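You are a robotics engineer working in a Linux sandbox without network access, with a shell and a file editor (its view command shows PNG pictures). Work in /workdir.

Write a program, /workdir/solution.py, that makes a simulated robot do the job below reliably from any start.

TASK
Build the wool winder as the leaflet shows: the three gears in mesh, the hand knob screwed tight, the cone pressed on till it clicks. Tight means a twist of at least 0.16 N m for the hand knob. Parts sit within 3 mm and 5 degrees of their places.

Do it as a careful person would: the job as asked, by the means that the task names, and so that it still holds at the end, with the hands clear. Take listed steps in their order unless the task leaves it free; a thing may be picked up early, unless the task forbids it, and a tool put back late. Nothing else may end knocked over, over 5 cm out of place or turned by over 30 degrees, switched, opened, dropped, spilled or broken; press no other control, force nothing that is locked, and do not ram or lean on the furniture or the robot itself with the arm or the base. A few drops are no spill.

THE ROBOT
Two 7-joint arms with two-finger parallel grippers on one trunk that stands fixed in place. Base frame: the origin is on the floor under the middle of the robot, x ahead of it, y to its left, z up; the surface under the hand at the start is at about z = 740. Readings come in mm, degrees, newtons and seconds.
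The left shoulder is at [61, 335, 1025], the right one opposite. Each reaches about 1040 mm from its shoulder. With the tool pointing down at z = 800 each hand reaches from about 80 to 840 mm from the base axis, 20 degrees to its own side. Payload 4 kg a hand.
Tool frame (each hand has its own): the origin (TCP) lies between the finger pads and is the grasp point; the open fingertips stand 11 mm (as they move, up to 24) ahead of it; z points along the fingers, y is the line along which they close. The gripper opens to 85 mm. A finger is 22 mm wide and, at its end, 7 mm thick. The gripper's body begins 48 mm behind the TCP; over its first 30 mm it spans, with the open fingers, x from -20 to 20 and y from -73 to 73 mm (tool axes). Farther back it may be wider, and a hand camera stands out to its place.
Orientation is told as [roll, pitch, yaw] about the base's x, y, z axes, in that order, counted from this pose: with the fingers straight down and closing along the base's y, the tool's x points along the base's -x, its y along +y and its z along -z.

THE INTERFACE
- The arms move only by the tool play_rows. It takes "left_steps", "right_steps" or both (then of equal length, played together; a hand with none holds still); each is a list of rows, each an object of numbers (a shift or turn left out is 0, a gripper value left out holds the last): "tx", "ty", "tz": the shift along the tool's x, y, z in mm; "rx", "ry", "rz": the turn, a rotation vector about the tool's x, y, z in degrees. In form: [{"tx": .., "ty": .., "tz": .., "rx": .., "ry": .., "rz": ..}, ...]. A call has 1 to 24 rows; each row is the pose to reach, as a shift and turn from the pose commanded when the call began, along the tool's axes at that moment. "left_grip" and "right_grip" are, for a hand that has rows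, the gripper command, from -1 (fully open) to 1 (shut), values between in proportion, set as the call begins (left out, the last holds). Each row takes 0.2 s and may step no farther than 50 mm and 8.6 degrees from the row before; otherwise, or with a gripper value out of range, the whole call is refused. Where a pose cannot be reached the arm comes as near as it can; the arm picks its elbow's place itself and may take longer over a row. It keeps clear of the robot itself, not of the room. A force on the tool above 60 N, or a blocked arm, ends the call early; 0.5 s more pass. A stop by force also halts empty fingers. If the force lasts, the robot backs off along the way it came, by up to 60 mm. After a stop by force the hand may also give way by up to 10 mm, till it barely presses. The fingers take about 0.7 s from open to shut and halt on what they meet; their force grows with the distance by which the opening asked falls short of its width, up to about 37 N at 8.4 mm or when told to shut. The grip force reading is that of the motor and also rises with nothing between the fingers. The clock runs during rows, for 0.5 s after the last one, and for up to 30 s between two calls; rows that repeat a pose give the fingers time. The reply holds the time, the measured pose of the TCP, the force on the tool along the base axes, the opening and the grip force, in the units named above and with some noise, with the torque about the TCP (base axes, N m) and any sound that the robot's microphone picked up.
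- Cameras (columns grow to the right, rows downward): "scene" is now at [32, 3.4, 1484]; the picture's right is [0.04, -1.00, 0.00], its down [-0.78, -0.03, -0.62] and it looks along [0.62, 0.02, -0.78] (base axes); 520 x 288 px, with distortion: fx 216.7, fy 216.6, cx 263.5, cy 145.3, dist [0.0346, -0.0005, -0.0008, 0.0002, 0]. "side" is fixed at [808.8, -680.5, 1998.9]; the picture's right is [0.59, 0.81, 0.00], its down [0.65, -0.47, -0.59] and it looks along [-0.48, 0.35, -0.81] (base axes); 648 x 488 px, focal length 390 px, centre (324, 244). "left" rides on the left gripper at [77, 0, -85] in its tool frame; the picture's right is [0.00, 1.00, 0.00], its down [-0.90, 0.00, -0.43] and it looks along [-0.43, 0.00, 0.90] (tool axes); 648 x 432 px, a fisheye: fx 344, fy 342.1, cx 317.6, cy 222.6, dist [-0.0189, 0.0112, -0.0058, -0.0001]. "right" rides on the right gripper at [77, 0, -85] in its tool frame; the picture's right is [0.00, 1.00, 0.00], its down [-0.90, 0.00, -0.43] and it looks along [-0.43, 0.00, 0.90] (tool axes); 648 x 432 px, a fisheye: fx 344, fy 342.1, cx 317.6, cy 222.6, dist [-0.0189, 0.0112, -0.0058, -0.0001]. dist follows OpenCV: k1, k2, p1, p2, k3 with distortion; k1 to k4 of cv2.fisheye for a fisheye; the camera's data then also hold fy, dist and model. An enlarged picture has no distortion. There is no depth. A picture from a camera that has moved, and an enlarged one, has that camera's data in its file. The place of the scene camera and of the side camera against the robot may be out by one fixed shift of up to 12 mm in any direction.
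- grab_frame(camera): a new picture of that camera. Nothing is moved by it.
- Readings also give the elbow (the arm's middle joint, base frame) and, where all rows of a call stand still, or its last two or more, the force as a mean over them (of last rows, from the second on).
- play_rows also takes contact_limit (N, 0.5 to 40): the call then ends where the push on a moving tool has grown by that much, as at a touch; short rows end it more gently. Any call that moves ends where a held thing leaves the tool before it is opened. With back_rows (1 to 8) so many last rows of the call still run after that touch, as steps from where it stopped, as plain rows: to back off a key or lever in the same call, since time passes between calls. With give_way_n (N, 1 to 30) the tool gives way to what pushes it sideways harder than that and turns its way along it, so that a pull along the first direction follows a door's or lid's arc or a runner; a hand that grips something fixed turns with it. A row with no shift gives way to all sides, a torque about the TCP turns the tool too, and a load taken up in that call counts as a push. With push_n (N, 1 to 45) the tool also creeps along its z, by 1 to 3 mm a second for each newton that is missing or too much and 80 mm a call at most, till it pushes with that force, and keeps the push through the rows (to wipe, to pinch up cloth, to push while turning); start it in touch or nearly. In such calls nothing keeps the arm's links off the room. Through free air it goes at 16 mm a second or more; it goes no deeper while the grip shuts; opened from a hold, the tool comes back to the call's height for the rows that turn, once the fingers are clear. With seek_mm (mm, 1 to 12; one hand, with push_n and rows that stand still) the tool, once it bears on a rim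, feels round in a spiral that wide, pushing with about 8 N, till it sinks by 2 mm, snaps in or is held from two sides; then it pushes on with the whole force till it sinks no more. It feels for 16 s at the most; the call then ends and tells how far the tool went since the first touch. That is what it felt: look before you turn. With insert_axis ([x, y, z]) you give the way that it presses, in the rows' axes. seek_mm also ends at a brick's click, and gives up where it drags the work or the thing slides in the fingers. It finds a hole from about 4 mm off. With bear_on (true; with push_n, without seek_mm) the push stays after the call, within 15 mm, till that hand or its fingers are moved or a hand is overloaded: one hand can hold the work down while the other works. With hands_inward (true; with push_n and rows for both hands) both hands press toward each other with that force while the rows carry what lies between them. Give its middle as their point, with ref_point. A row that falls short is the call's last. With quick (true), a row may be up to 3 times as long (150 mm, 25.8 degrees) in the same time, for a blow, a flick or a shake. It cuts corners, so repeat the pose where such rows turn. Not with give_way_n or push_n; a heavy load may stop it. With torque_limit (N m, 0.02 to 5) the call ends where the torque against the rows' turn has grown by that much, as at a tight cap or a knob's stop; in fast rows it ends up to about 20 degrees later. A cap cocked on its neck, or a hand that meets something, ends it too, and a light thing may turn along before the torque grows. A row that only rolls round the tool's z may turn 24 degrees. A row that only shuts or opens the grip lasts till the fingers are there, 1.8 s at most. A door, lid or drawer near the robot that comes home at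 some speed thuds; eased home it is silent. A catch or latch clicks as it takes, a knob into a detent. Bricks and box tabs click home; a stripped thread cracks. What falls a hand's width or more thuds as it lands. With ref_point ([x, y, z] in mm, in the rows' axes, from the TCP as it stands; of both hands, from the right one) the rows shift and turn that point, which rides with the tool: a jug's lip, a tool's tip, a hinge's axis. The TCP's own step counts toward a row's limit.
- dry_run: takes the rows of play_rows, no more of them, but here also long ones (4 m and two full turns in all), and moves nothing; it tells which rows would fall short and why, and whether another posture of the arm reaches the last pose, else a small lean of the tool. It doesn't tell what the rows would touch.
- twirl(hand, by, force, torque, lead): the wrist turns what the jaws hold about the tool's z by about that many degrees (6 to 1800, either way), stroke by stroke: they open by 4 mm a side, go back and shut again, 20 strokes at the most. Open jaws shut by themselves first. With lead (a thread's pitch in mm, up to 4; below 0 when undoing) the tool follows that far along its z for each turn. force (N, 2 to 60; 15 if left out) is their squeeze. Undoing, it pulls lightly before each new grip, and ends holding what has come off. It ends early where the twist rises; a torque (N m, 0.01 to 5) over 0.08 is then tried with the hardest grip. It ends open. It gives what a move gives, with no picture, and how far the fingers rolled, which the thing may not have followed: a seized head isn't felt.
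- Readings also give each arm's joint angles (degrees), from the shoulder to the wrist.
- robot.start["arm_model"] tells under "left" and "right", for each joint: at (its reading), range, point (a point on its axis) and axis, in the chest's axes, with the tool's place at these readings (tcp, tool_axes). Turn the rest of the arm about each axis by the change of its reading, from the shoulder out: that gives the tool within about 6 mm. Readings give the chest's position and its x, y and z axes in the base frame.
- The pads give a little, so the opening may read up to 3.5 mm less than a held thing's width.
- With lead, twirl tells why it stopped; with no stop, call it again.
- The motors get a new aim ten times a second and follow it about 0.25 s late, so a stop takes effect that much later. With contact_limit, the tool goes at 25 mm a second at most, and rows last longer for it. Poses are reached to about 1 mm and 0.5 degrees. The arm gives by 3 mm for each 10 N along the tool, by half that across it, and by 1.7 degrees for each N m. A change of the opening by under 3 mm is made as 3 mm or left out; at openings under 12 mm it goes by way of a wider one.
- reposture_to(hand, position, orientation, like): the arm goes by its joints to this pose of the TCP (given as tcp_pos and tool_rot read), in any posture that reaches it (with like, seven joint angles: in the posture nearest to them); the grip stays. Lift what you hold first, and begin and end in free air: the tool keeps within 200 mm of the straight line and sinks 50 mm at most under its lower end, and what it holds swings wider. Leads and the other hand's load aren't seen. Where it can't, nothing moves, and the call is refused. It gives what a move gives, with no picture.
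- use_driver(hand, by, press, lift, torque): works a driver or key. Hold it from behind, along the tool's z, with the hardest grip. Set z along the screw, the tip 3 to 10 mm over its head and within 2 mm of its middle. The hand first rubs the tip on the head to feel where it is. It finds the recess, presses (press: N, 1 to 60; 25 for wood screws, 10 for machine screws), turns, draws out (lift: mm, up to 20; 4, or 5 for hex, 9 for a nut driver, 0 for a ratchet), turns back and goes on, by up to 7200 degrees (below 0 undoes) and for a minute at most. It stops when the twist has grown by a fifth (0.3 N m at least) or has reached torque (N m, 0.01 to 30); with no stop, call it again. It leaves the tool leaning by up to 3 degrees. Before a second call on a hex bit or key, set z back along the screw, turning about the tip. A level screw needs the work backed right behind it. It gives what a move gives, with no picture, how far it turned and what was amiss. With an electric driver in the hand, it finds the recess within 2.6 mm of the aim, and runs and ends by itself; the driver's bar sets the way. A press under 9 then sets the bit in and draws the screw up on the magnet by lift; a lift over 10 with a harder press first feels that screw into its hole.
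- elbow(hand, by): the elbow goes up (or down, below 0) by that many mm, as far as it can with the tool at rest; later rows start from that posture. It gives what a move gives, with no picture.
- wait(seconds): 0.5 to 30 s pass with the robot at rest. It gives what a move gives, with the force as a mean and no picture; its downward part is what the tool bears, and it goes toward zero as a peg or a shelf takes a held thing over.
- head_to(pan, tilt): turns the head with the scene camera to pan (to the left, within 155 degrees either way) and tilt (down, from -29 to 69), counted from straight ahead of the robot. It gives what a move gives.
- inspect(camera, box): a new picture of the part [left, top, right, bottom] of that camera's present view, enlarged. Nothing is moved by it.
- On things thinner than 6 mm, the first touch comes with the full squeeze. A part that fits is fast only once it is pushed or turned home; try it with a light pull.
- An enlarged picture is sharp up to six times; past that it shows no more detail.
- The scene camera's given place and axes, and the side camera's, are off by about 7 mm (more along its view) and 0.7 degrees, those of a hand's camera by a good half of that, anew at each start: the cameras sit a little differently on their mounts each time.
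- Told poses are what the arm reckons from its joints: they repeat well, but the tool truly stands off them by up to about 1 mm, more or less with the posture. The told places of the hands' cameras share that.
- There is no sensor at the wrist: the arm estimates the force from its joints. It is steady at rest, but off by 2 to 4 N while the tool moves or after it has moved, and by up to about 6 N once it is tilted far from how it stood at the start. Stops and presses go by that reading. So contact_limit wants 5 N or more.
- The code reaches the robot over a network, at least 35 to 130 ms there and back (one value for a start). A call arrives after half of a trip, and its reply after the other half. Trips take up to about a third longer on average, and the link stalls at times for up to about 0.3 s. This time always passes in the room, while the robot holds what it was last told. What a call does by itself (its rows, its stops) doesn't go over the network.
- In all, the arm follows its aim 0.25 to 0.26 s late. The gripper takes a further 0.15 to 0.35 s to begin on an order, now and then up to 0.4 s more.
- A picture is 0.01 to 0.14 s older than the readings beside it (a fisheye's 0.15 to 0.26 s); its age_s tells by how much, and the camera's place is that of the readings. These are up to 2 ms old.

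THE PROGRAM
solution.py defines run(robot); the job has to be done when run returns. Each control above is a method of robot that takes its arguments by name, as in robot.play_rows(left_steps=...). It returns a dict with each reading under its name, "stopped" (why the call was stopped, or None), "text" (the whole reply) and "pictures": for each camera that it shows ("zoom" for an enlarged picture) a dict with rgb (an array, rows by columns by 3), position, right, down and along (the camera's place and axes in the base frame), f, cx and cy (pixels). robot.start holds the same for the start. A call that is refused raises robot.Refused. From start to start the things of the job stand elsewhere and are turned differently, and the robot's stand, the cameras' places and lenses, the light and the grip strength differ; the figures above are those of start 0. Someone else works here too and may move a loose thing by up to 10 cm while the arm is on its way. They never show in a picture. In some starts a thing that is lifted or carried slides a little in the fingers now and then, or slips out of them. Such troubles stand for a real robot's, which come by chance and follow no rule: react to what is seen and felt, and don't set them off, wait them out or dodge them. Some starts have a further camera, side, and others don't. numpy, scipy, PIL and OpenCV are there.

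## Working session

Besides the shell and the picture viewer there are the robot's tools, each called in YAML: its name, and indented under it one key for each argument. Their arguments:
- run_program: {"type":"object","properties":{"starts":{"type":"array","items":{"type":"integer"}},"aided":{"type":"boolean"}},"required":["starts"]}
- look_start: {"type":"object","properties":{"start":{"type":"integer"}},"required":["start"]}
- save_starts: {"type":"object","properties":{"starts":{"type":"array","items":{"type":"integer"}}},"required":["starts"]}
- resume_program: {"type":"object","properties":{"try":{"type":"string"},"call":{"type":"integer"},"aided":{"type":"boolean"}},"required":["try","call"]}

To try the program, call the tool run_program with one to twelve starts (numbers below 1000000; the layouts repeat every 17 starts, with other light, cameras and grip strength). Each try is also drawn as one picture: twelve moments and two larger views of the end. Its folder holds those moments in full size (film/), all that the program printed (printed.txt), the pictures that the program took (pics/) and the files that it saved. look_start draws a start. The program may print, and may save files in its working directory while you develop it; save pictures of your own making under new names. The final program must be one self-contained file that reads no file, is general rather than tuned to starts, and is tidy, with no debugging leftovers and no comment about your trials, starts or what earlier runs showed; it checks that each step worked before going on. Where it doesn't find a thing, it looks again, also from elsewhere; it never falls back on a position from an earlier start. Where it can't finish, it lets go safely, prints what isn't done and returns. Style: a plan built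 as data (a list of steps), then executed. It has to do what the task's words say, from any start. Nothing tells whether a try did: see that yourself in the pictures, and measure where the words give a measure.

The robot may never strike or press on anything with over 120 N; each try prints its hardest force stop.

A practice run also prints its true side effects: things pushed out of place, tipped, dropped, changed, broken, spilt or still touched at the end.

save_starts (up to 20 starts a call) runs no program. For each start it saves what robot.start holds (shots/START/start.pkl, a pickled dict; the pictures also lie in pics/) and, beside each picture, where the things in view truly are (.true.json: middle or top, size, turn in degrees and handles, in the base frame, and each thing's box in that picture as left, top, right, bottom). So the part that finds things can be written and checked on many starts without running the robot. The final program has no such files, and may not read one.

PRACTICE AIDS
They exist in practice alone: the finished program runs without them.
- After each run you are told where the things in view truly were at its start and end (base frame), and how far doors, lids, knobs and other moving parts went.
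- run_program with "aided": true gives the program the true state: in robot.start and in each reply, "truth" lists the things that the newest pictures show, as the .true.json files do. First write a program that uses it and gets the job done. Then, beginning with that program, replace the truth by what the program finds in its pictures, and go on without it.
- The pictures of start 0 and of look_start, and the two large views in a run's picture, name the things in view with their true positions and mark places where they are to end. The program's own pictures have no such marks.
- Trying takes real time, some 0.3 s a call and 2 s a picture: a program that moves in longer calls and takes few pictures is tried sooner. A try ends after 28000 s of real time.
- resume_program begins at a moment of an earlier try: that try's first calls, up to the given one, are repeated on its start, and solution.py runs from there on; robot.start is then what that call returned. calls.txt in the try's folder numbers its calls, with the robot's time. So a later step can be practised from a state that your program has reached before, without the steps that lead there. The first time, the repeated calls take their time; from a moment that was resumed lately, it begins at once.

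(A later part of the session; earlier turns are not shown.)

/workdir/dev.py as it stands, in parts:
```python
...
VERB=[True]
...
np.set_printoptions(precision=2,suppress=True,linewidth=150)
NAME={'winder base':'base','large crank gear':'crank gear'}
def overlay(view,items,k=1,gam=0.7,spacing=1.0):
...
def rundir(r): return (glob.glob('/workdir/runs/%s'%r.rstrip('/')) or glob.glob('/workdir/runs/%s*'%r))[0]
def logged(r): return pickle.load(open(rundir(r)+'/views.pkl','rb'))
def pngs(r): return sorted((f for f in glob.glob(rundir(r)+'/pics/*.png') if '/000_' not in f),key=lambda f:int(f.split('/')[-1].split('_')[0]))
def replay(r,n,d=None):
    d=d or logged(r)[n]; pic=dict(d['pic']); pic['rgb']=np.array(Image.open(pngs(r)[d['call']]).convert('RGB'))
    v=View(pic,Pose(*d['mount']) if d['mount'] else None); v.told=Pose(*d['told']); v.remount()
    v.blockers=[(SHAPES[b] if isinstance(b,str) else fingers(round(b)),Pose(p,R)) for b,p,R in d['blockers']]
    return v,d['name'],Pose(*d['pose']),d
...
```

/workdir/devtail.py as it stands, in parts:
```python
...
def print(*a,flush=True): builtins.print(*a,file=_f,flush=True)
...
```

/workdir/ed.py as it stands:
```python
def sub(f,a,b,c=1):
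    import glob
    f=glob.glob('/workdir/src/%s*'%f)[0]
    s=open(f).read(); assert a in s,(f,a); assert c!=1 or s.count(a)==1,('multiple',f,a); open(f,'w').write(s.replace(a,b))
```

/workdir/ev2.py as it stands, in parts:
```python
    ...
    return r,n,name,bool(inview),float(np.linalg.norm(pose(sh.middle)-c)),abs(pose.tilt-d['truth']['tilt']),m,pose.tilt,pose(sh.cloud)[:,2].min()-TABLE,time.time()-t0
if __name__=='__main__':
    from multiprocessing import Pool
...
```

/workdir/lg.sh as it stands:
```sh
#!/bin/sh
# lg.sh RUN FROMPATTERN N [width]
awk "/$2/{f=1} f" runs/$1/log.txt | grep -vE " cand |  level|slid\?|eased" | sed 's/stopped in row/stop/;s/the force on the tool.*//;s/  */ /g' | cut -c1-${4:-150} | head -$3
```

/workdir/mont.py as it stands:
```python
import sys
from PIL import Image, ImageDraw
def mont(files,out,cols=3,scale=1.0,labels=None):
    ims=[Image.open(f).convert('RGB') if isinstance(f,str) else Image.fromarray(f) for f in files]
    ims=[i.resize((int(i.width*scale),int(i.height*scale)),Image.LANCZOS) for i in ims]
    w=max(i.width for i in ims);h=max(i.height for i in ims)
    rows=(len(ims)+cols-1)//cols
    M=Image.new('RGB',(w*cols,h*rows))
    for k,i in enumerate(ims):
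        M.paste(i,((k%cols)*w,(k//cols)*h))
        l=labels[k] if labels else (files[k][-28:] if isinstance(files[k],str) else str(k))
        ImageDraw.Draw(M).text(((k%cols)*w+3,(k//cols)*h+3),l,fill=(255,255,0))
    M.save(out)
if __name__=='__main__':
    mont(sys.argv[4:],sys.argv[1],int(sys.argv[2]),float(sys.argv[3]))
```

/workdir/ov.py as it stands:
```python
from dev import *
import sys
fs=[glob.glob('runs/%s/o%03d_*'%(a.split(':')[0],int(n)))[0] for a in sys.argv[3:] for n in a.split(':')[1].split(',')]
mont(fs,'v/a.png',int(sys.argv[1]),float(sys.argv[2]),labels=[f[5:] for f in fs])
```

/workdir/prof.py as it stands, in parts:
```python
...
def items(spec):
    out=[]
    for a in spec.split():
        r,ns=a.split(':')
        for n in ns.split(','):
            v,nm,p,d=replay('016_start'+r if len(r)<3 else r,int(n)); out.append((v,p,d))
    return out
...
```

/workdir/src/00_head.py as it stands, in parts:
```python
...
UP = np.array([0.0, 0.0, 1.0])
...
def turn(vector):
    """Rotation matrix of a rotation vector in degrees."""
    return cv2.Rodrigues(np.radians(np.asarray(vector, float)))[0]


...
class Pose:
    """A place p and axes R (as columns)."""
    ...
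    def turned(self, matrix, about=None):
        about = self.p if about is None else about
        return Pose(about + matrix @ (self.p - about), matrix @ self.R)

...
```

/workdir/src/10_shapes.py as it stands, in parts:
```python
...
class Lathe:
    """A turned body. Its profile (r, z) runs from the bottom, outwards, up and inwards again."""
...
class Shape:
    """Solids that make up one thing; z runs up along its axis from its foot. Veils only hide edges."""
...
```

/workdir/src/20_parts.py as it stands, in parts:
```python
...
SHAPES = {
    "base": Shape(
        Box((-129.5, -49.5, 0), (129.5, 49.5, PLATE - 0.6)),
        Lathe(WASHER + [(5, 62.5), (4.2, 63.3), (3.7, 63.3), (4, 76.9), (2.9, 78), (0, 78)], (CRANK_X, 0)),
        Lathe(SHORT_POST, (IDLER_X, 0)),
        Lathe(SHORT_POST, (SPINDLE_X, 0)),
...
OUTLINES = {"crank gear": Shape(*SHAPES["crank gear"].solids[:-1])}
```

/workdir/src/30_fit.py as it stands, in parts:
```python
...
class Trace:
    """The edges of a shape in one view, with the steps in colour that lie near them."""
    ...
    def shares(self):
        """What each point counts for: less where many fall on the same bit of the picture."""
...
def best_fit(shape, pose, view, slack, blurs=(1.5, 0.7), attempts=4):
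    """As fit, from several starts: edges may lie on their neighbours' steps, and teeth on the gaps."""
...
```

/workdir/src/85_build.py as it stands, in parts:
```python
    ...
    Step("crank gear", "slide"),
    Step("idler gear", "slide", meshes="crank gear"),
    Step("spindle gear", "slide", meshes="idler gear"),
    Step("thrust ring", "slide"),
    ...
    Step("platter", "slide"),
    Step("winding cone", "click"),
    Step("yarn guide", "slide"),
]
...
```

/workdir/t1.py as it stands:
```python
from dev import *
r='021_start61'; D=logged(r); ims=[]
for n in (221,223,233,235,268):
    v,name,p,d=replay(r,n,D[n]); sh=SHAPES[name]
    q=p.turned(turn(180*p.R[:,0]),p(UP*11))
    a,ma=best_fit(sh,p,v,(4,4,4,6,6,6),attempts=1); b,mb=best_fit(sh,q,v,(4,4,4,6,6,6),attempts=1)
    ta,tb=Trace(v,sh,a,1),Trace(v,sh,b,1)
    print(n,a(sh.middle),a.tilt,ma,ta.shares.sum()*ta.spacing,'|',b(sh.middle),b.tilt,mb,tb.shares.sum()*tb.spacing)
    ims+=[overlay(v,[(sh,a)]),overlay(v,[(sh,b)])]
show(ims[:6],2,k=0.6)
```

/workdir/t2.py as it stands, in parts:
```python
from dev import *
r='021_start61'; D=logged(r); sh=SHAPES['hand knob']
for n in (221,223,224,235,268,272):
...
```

View /workdir/v/a.png

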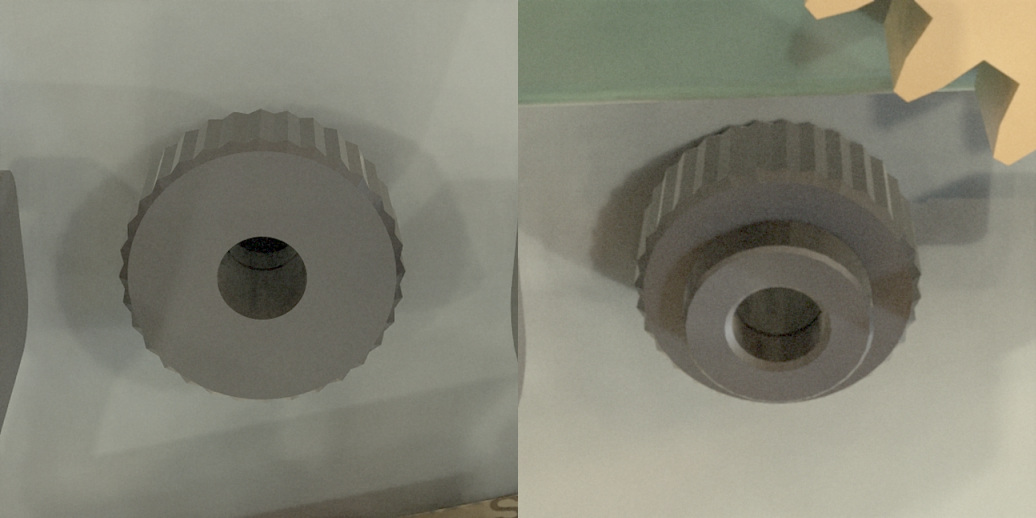

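```bash
cd /workdir; python3 - <<'E'
from ed import sub
sub('20','''    "hand knob": Shape(Lathe([(4.4, 0), (8.8, 0), (8.8, 5.8), (13.9, 6), (13.9, 14.8), (13.1, 16), (4.4, 16)])),''',
'''    "hand knob": Shape(Lathe([(4.35, 0.9), (5.05, 0), (8.6, 0), (9, 0.6), (9, 5.1), (13.1, 5.1), (13.9, 6.2), (13.9, 14.8),
                              (13.1, 16), (4.4, 16)])),''')
E
cat > ev3.py <<'E'
from dev import *
import sys
VERB[0]=False
PIV={'crank gear':6,'idler gear':6,'spindle gear':6,'hand knob':10.5,'platter':3,'winding cone':45,'yarn guide':41}
def job(a):
    r,n,d=a; v,name,p,d=replay(r,n,d); sh=OUTLINES.get(name,SHAPES[name])
    if abs(p.tilt-d['truth']['tilt'])>90: p=p.turned(turn(180*p.R[:,0]),p(UP*PIV[name]))
    q=p.turned(turn(180*p.R[:,0]),p(UP*PIV[name]))
    out=[]
    for s in (p,q):
        a,m=best_fit(sh,s,v,(4,4,4,6,6,6),attempts=1); t=Trace(v,sh,a,1); out+=[m,t.shares.sum()*t.spacing if t.usable else 0]
    return r,n,name,d['what'],d['truth']['tilt'],*out
if __name__=='__main__':
    from multiprocessing import Pool
    J=[]
    for r in sorted(glob.glob(sys.argv[1]+'/views.pkl')):
        r=r.split('/')[1]; seen={}
        for n,d in logged(r).items():
            if d['what'] in('spot','confirm') and d['truth'] and d['name'] in PIV and np.linalg.norm(Pose(*d['pose'])(SHAPES[d['name']].middle)-d['truth']['centre'])<12:
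                k=(d['name'],d['what'],round(d['truth']['tilt']/30))
                if k not in seen: seen[k]=1; J.append((r,n,d))
    print(len(J)); R=Pool(2).map(job,J,4)
    for name in PIV:
      for w in ('spot','confirm'):
        X=sorted([x for x in R if x[2]==name and x[3]==w],key=lambda x:x[5]-x[7])
        print(name,w,len(X),'median margin %.2f'%np.median([x[5]-x[7] for x in X]),[(x[0][4:].replace('start',''),x[1],round(x[4]),round(x[5],2),round(x[7],2)) for x in X[:4]])
E
time python3 ev3.py 'runs/02[01]_start*'; python3 t1.py
```

```text
295
crank gear spot 22 median margin -0.04 [('61', 8, 0, 0.66, 0.74), ('44', 8, 0, 0.76, 0.84), ('36', 9, 0, 0.8, 0.86), ('38', 8, 0, 0.68, 0.74)]
crank gear confirm 22 median margin -0.05 [('38', 46, 0, 0.75, 0.84), ('43', 50, 0, 0.77, 0.85), ('46', 56, 0, 0.74, 0.81), ('61', 62, 0, 0.73, 0.81)]
idler gear spot 26 median margin -0.03 [('61', 46, 0, 0.74, 0.83), ('63', 44, 0, 0.72, 0.78), ('38', 33, 0, 0.75, 0.81), ('46', 43, 0, 0.74, 0.8)]
idler gear confirm 25 median margin 0.01 [('61', 83, 0, 0.72, 0.77), ('63', 91, 0, 0.7, 0.75), ('63', 121, 56, 0.7, 0.72), ('49', 63, 0, 0.74, 0.76)]
spindle gear spot 26 median margin 0.20 [('63', 295, 118, 0.2, 0.15), ('44', 49, 0, 0.66, 0.6), ('61', 40, 0, 0.61, 0.54), ('55', 101, 0, 0.74, 0.6)]
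spindle gear confirm 26 median margin 0.22 [('55', 92, 102, 0.61, 0.53), ('63', 342, 118, 0.58, 0.46), ('52', 126, 102, 0.64, 0.49), ('38', 72, 102, 0.7, 0.54)]
hand knob spot 20 median margin 0.28 [('55', 45, 0, 0.64, 0.4), ('61', 52, 0, 0.64, 0.39), ('54', 70, 0, 0.64, 0.4), ('43', 42, 0, 0.64, 0.39)]
hand knob confirm 19 median margin 0.27 [('61', 235, 178, 0.62, 0.62), ('55', 193, 0, 0.58, 0.39), ('61', 207, 0, 0.63, 0.4), ('54', 171, 0, 0.64, 0.4)]
platter spot 20 median margin 0.11 [('58', 49, 0, 0.53, 0.46), ('35', 25, 0, 0.58, 0.5), ('44', 35, 0, 0.53, 0.44), ('55', 28, 0, 0.58, 0.49)]
platter confirm 17 median margin 0.06 [('54', 204, 0, 0.57, 0.53), ('52', 188, 0, 0.67, 0.63), ('51', 193, 0, 0.67, 0.63), ('47', 118, 0, 0.69, 0.65)]
winding cone spot 20 median margin 0.31 [('54', 24, 93, 0.47, 0.26), ('36', 18, 93, 0.5, 0.27), ('46', 19, 93, 0.51, 0.28), ('43', 17, 93, 0.49, 0.26)]
winding cone confirm 18 median margin 0.48 [('63', 433, 93, 0.49, 0.21), ('54', 217, 93, 0.61, 0.19), ('49', 133, 93, 0.58, 0.17), ('52', 248, 93, 0.58, 0.16)]
yarn guide spot 20 median margin 0.53 [('54', 33, 86, 0.56, 0.27), ('58', 40, 96, 0.53, 0.21), ('36', 23, 86, 0.54, 0.21), ('64', 26, 0, 0.59, 0.19)]
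yarn guide confirm 14 median margin 0.59 [('36', 184, 86, 0.68, 0.23), ('64', 312, 0, 0.7, 0.24), ('47', 155, 0, 0.74, 0.24), ('51', 254, 0, 0.72, 0.21)]
221 [609.   -98.69 742.66] 0.07003718133166902 0.5494084868143276 224.6565451360486 | [609.   -98.73 747.58] 179.6597258508642 0.5499474546261734 356.1537671296877
223 [609.11 -98.08 742.93] 0.6546002784344412 0.5912090217564466 207.94439231461945 | [609.06 -98.12 748.01] 179.70513840692473 0.6299606966312451 332.0676465615486
233 [ 691.74 -123.91  805.45] 1.8533933494878188 0.5290471549115655 192.5485874731752 | [ 691.57 -123.87  810.4 ] 178.3967832742726 0.5135933492620622 328.27554865477146
235 [ 692.09 -123.92  806.13] 1.9930021920518721 0.6179402189832559 189.82935159799374 | [ 691.97 -123.88  811.3 ] 178.34813834904037 0.6191493864715683 328.2364224191113
268 [ 639.32 -260.33  750.92] 0.5432298173279196 0.47994307855769275 212.05566133400094 | [ 639.22 -260.41  755.78] 179.77203602514433 0.5528151274111268 337.03968412227687
real	1m58.267s
user	3m44.893s
sys	0m1.339s
```

```bash
cd /workdir; sed -i 's/out+=\[m,t.shares.sum()\*t.spacing if t.usable else 0\]/out+=[(m-.25)*(t.shares.sum()*t.spacing if t.usable else 0),m]/; s/key=lambda x:x\[5\]-x\[7\]/key=lambda x:-x[7]\/x[5]/; s/np.median(\[x\[5\]-x\[7\] for x in X\])/np.median([x[7]\/x[5] for x in X])/; s/round(x\[5\],2),round(x\[7\],2)/round(x[5]),round(x[7])/' ev3.py; time python3 ev3.py 'runs/02[01]_start*'; grep -n "platter" runs/021_start55/log.txt | sed -n '8,50p' | cut -c1-170
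```

```text
295
crank gear spot 22 median margin 0.90 [('61', 8, 0, 437, 436), ('44', 8, 0, 546, 522), ('64', 73, 42, 547, 514), ('38', 8, 0, 425, 399)]
crank gear confirm 22 median margin 0.91 [('38', 46, 0, 508, 505), ('46', 56, 0, 500, 482), ('43', 50, 0, 535, 514), ('61', 62, 0, 501, 480)]
idler gear spot 26 median margin 0.73 [('35', 65, 15, 273, 223), ('58', 176, 137, 165, 135), ('61', 46, 0, 273, 217), ('63', 44, 0, 262, 200)]
idler gear confirm 25 median margin 0.68 [('64', 150, 136, 196, 154), ('63', 91, 0, 238, 180), ('58', 178, 137, 207, 157), ('61', 83, 0, 251, 189)]
spindle gear spot 26 median margin 0.46 [('63', 295, 118, -17, -43), ('44', 49, 0, 168, 111), ('61', 40, 0, 147, 91), ('35', 30, 0, 202, 104)]
spindle gear confirm 26 median margin 0.46 [('63', 342, 118, 130, 74), ('61', 97, 0, 207, 107), ('64', 172, 0, 198, 96), ('49', 77, 0, 205, 99)]
hand knob spot 20 median margin 0.57 [('39', 51, 0, 104, 63), ('45', 46, 0, 99, 60), ('55', 45, 0, 89, 54), ('38', 38, 0, 94, 56)]
hand knob confirm 19 median margin 0.62 [('45', 109, 0, 95, 64), ('43', 105, 0, 88, 60), ('42', 105, 0, 89, 59), ('55', 193, 0, 69, 46)]
platter spot 20 median margin 0.46 [('58', 49, 0, 241, 129), ('55', 28, 0, 274, 146), ('61', 25, 0, 285, 147), ('35', 25, 0, 276, 141)]
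platter confirm 17 median margin 0.63 [('52', 188, 0, 325, 220), ('47', 118, 0, 341, 230), ('51', 193, 0, 323, 216), ('38', 121, 0, 323, 214)]
winding cone spot 20 median margin 0.01 [('63', 21, 93, 90, 11), ('46', 19, 93, 73, 8), ('36', 18, 93, 70, 7), ('51', 20, 87, 112, 10)]
winding cone confirm 18 median margin -0.24 [('38', 133, 93, 149, -12), ('52', 279, 0, 125, -13), ('54', 217, 93, 123, -15), ('63', 433, 93, 84, -12)]
yarn guide spot 20 median margin -0.29 [('54', 33, 86, 105, 6), ('58', 40, 96, 99, -12), ('42', 22, 0, 115, -15), ('36', 23, 86, 99, -14)]
yarn guide confirm 14 median margin -0.22 [('47', 155, 0, 131, -3), ('64', 312, 0, 128, -3), ('42', 153, 0, 136, -5), ('36', 184, 86, 149, -5)]
225:#214 c250 t664 confirm platter [ 694.24 -285.2   747.98] 0.14 [ 0.07 -0.53  0.29] -0.24 0.7  |err [-1. -0. -0.] tilt 0
229:DROP platter [ 593. -122.  866.]
230:platter: the right hand was stopped on its way: dropped
232:#219 c261 t680   cand platter [ 588.07 -132.9   752.46] 154.2 0.49 136.7 13.76 
233:#220 c261 t680   cand platter [ 588.04 -132.89  752.35] 154.36 0.48 134.49 13.73 
234:#221 c261 t680   cand platter [ 587.43 -134.09  751.74] 164.27 0.34 44.63 12.29 
235:#222 c261 t680   cand platter [ 587.38 -133.89  751.4 ] 163.99 0.31 31.28 12.34 
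236:#223 c261 t680   cand platter [ 588.04 -132.89  752.38] 154.36 0.49 138.65 13.73 
237:#224 c261 t680   cand platter [ 587.39 -133.95  751.49] 164.04 0.31 30.08 12.33 
238:#225 c261 t680   cand platter [ 588.07 -132.91  752.45] 154.29 0.49 139.14 13.75 
239:#226 c261 t680   cand platter [ 587.41 -133.99  751.59] 164.1 0.31 32.35 12.19 
240:#227 c261 t680 spot platter 0.2 [ 600. -144.  755.] [ 588.07 -132.91  752.45] 154.29 0.49  |err [ -3.   8. -14.] tilt 25
241:platter: no way to take it was found
242:#228 c264 t686   cand platter [ 588.43 -132.64  752.17] 154.34 0.49 134.38 13.58 
243:#229 c264 t686   cand platter [ 588.43 -132.64  752.19] 154.24 0.51 148.09 13.61 
244:#230 c264 t686   cand platter [ 587.79 -133.33  751.03] 162.88 0.43 101.05 13.0 
245:#231 c264 t686   cand platter [ 588.43 -132.64  752.15] 154.42 0.5 143.05 13.61 
246:#232 c264 t686   cand platter [ 588.42 -132.64  752.19] 154.23 0.51 148.93 13.61 
247:#233 c264 t686   cand platter [ 587.81 -133.36  751.09] 162.9 0.42 91.8 12.95 
248:#234 c264 t686   cand platter [ 588.42 -132.64  752.19] 154.21 0.5 142.12 13.61 
249:#235 c264 t686   cand platter [ 587.78 -133.25  750.92] 162.61 0.42 91.9 12.95 
250:#236 c264 t686 spot platter 0.17 [ 600. -148.  755.] [ 588.42 -132.64  752.19] 154.23 0.51  |err [ -3.   8. -14.] tilt 25
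251:platter: no way to take it was found
252:#237 c267 t692   cand platter [ 588.54 -132.68  752.43] 153.98 0.49 135.19 13.6 
253:#238 c267 t692   cand platter [ 588.49 -132.65  752.29] 154.11 0.5 143.12 13.62 
254:#239 c267 t692   cand platter [ 587.86 -133.38  751.18] 162.81 0.43 99.59 13.01 
255:#240 c267 t692   cand platter [ 587.87 -133.37  751.17] 162.89 0.42 94.79 12.98 
256:#241 c267 t692   cand platter [ 588.47 -132.63  752.22] 154.18 0.5 140.57 13.61 
257:#242 c267 t692   cand platter [ 587.87 -133.38  751.2 ] 162.75 0.42 95.33 12.95 
258:#243 c267 t692   cand platter [ 588.46 -132.63  752.19] 154.21 0.49 139.78 13.6 
259:#244 c267 t692   cand platter [ 587.87 -133.38  751.2 ] 162.75 0.42 92.94 12.95 
260:#245 c267 t692 spot platter 0.18 [ 600. -148.  755.] [ 588.49 -132.65  752.29] 154.11 0.5  |err [ -3.   8. -14.] tilt 25
261:platter: no way to take it was found
262:#246 c270 t697   cand platter [ 588.54 -132.66  752.45] 154.02 0.48 131.44 13.61 
263:#247 c270 t697   cand platter [ 588.51 -132.64  752.41] 153.94 0.5 141.58 13.64 
264:#248 c270 t697   cand platter [ 587.84 -133.34  751.14] 162.88 0.44 101.5 13.0 
265:#249 c270 t697   cand platter [ 587.85 -133.33  751.12] 162.86 0.43 96.44 12.94 
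266:#250 c270 t697   cand platter [ 588.52 -132.64  752.45] 153.83 0.5 141.05 13.64 
267:#251 c270 t697   cand platter [ 587.83 -133.29  751.09] 162.64 0.43 95.87 12.92 
268:#252 c270 t697   cand platter [ 588.42 -132.58  751.99] 154.78 0.48 133.58 13.58 
269:#253 c270 t697   cand platter [ 587.8  -133.06  750.78] 161.83 0.42 91.43 13.08 
270:#254 c270 t697 spot platter 0.19 [ 600. -148.  755.] [ 588.51 -132.64  752.41] 153.94 0.5  |err [ -2.   8. -14.] tilt 25
271:platter: no way to take it was found
real	1m53.532s
user	3m40.497s
sys	0m1.010s
```

```bash
cd /workdir; cat mock.py; ./lg.sh 021_start58 "DROP thrust" 14 190; grep -n "POST crank" runs/021_start58/log.txt | cut -c1-150; n=$(awk '/DROP thrust/{f=1} f' runs/021_start58/log.txt | grep -m1 " spot " | sed 's/^#\([0-9]*\).*/\1/'); python3 ov.py 1 0.9 021_start58:$n
```

```text
from dev import *
class R:
    Refused=Exception
    def __init__(s,L): s.start=pickle.load(open(f'shots/{L}/start.pkl','rb'))
def mock(L):
    b=Builder(R(L)); views,T=survey(L)
    for n in ('base','gear board','parts board','leaflet'):
        if n in T: b.bench.places[n]=Pose(np.r_[T[n]['centre'][:2],TABLE],turn(UP*T[n]['yaw']))
    if 'leaflet' not in T: b.bench.places['leaflet']=Survey(list(views.values())).sweep('leaflet')[0]
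    b.finder.survey=b.finder.survey_of(list(views.values()))
    return b,T
DROP thrust ring [623. -34. 862.]
thrust ring: the right hand was stopped on its way: dropped
#244 c258 t603 spot thrust ring 0.44 [628. -40. 758.] [623.06 -34.02 770.39] 0.52 0.59 |err [ 0. -1. 0.] tilt 0
thrust ring: no way to take it was found
#249 c262 t611 spot thrust ring 0.44 [632. -40. 746.] [622.6 -33.51 770.81] 0.8 0.6 |err [-0. -1. 1.] tilt 0
thrust ring: no way to take it was found
#254 c266 t618 spot thrust ring 0.42 [632. -40. 746.] [622.94 -33.48 770.42] 0.63 0.61 |err [-0. -0. 0.] tilt 0
thrust ring: no way to take it was found
#259 c269 t623 spot thrust ring 0.45 [628. -40. 758.] [622.99 -33.87 770.5 ] 0.61 0.6 |err [-0. -1. 1.] tilt 0
thrust ring: no way to take it was found
#264 c272 t627 spot thrust ring 0.43 [628. -40. 758.] [622.95 -33.91 770.23] 0.76 0.6 |err [-0. -1. 0.] tilt 0
thrust ring: no way to take it was found
#269 c276 t635 spot thrust ring 0.4 [632. -44. 746.] [622.77 -33.32 770.75] 0.84 0.61 |err [-0. -0. 1.] tilt 0
thrust ring: no way to take it was found
124:#122 c109 t264 POST crank gear [ 0.71 -0.24  1.23] 0.32 0.15 0.79 1  |err [0. 0. 1.] tilt 0
```

View /workdir/v/a.png

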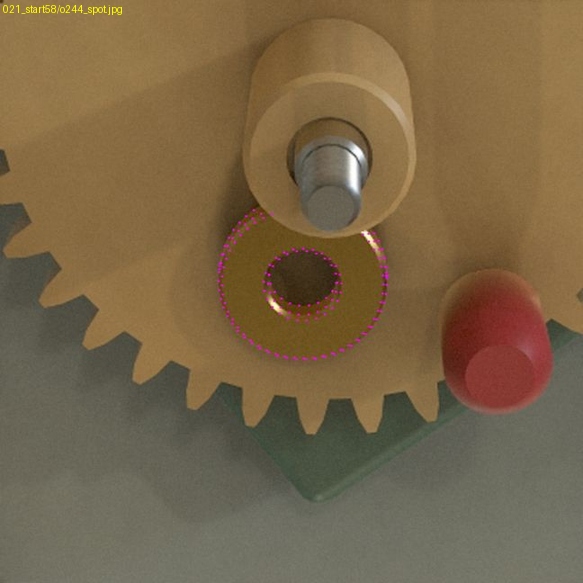

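```bash
cd /workdir; for d in runs/01[4-9]_* runs/020_*; do [ -f $d/log.txt ] && echo "$d: $(grep -ciE 'slipped|left the|dropped' $d/log.txt) slips, $(grep -c 'no longer' $d/log.txt) moved, $(grep -c 'shifted' $d/log.txt) shifted, maxslide $(grep ' held ' $d/log.txt | python3 -c "
import sys,re,numpy as np
m=[np.linalg.norm([float(x) for x in re.findall(r'\[([^\]]*)\]',l)[1].split()]) for l in sys.stdin]
print(np.sort(m)[-3:].round(1) if m else '')")"; done; grep -hiE 'left the|slipped' runs/01[4-9]_*/log.txt runs/020*/log.txt | cut -c1-200 | sort | uniq -c | head
```

```text
runs/016_start0: 0 slips, 12 moved, 0 shifted, maxslide [1.8 1.8 1.9]
runs/016_start1: 4 slips, 0 moved, 0 shifted, maxslide 
runs/016_start10: 0 slips, 3 moved, 0 shifted, maxslide [1.5 1.7 1.7]
runs/016_start12: 0 slips, 0 moved, 0 shifted, maxslide [0.7 1.  1.5]
runs/016_start13: 0 slips, 14 moved, 1 shifted, maxslide [ 3.4  4.  31. ]
runs/016_start14: 0 slips, 1 moved, 0 shifted, maxslide [1.  1.1 1.2]
runs/016_start15: 0 slips, 1 moved, 0 shifted, maxslide [0.3 0.6 0.7]
runs/016_start16: 1 slips, 0 moved, 0 shifted, maxslide 
runs/016_start3: 2 slips, 1 moved, 0 shifted, maxslide 
runs/016_start4: 2 slips, 3 moved, 0 shifted, maxslide 
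runs/016_start7: 0 slips, 1 moved, 0 shifted, maxslide [1.6 1.7 6.2]
runs/016_start8: 0 slips, 0 moved, 0 shifted, maxslide [3.1 3.3 5.6]
runs/018_start12: 0 slips, 0 moved, 0 shifted, maxslide [0.1 0.5 1.3]
runs/018_start16: 0 slips, 0 moved, 0 shifted, maxslide [0.2 0.3 0.4]
runs/019_start12: 0 slips, 0 moved, 2 shifted, maxslide [0.4 1.  1.4]
runs/019_start14: 0 slips, 0 moved, 0 shifted, maxslide [1. 1. 1.]
runs/019_start16: 0 slips, 0 moved, 0 shifted, maxslide [0.8 0.8 1.1]
runs/019_start7: 2 slips, 0 moved, 0 shifted, maxslide 
runs/020_start35: 0 slips, 1 moved, 0 shifted, maxslide [1.1 2.1 2.8]
runs/020_start36: 0 slips, 0 moved, 0 shifted, maxslide [1.7 3.6 8.1]
runs/020_start38: 0 slips, 0 moved, 0 shifted, maxslide [0.7 1.  1.5]
runs/020_start39: 0 slips, 0 moved, 0 shifted, maxslide [0.9 1.  1.1]
runs/020_start40: 0 slips, 0 moved, 0 shifted, maxslide [0.6 1.2 1.2]
runs/020_start42: 0 slips, 0 moved, 0 shifted, maxslide [0.9 0.9 1.1]
runs/020_start43: 0 slips, 0 moved, 0 shifted, maxslide [0.8 1.3 1.5]
runs/020_start44: 0 slips, 0 moved, 0 shifted, maxslide [ 4.   5.1 20.2]
runs/020_start45: 0 slips, 0 moved, 0 shifted, maxslide [0.7 1.5 1.6]
runs/020_start46: 0 slips, 0 moved, 0 shifted, maxslide [0.7 1.3 1.8]
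runs/020_start47: 0 slips, 0 moved, 0 shifted, maxslide [0.5 0.8 0.9]
runs/020_start49: 0 slips, 0 moved, 0 shifted, maxslide [0.7 0.9 1.3]
      1    ! play_rows ['stopped in row 1 (right hand): the held thing left the tool; the commanded pose is now the measured one']
      1    ! play_rows ['stopped in row 11 (left hand): the held thing left the tool; the commanded pose is now the measured one']
      1    ! play_rows ['stopped in row 12 (right hand): the held thing left the tool; the commanded pose is now the measured one']
      1    ! play_rows ['stopped in row 18 (left hand): the held thing left the tool; the commanded pose is now the measured one']
      2    ! play_rows ['stopped in row 5 (left hand): the held thing left the tool; the commanded pose is now the measured one']
      1 idler gear: the left hand was stopped on its way: stopped in row 11 (left hand): the held thing left the tool; the commanded pose is now the measured one
      1 idler gear: the left hand was stopped on its way: stopped in row 18 (left hand): the held thing left the tool; the commanded pose is now the measured one
      1 idler gear: the left hand was stopped on its way: stopped in row 5 (left hand): the held thing left the tool; the commanded pose is now the measured one
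      1 spindle gear: it has slipped out of the fingers
      1 winding cone: the right hand was stopped on its way: stopped in row 12 (right hand): the held thing left the tool; the commanded pose is now the measured oneTraceback (most recent call last):
  File "<string>", line 3, in <module>
    m=[np.linalg.norm([float(x) for x in re.findall(r'\[([^\]]*)\]',l)[1].split()]) for l in sys.stdin]
                                         ~~~~~~~~~~~~~~~~~~~~~~~~~~~~~^^^
IndexError: list index out of range
Traceback (most recent call last):
  File "<string>", line 3, in <module>
    m=[np.linalg.norm([float(x) for x in re.findall(r'\[([^\]]*)\]',l)[1].split()]) for l in sys.stdin]
                                         ~~~~~~~~~~~~~~~~~~~~~~~~~~~~~^^^
IndexError: list index out of range
Traceback (most recent call last):
  File "<string>", line 3, in <module>
    m=[np.linalg.norm([float(x) for x in re.findall(r'\[([^\]]*)\]',l)[1].split()]) for l in sys.stdin]
                                         ~~~~~~~~~~~~~~~~~~~~~~~~~~~~~^^^
IndexError: list index out of range
Traceback (most recent call last):
  File "<string>", line 3, in <module>
    m=[np.linalg.norm([float(x) for x in re.findall(r'\[([^\]]*)\]',l)[1].split()]) for l in sys.stdin]
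                                         ~~~~~~~~~~~~~~~~~~~~~~~~~~~~~^^^
IndexError: list index out of range
Traceback (most recent call last):
  File "<string>", line 3, in <module>
    m=[np.linalg.norm([float(x) for x in re.findall(r'\[([^\]]*)\]',l)[1].split()]) for l in sys.stdin]
                                         ~~~~~~~~~~~~~~~~~~~~~~~~~~~~~^^^
IndexError: list index out of range
```

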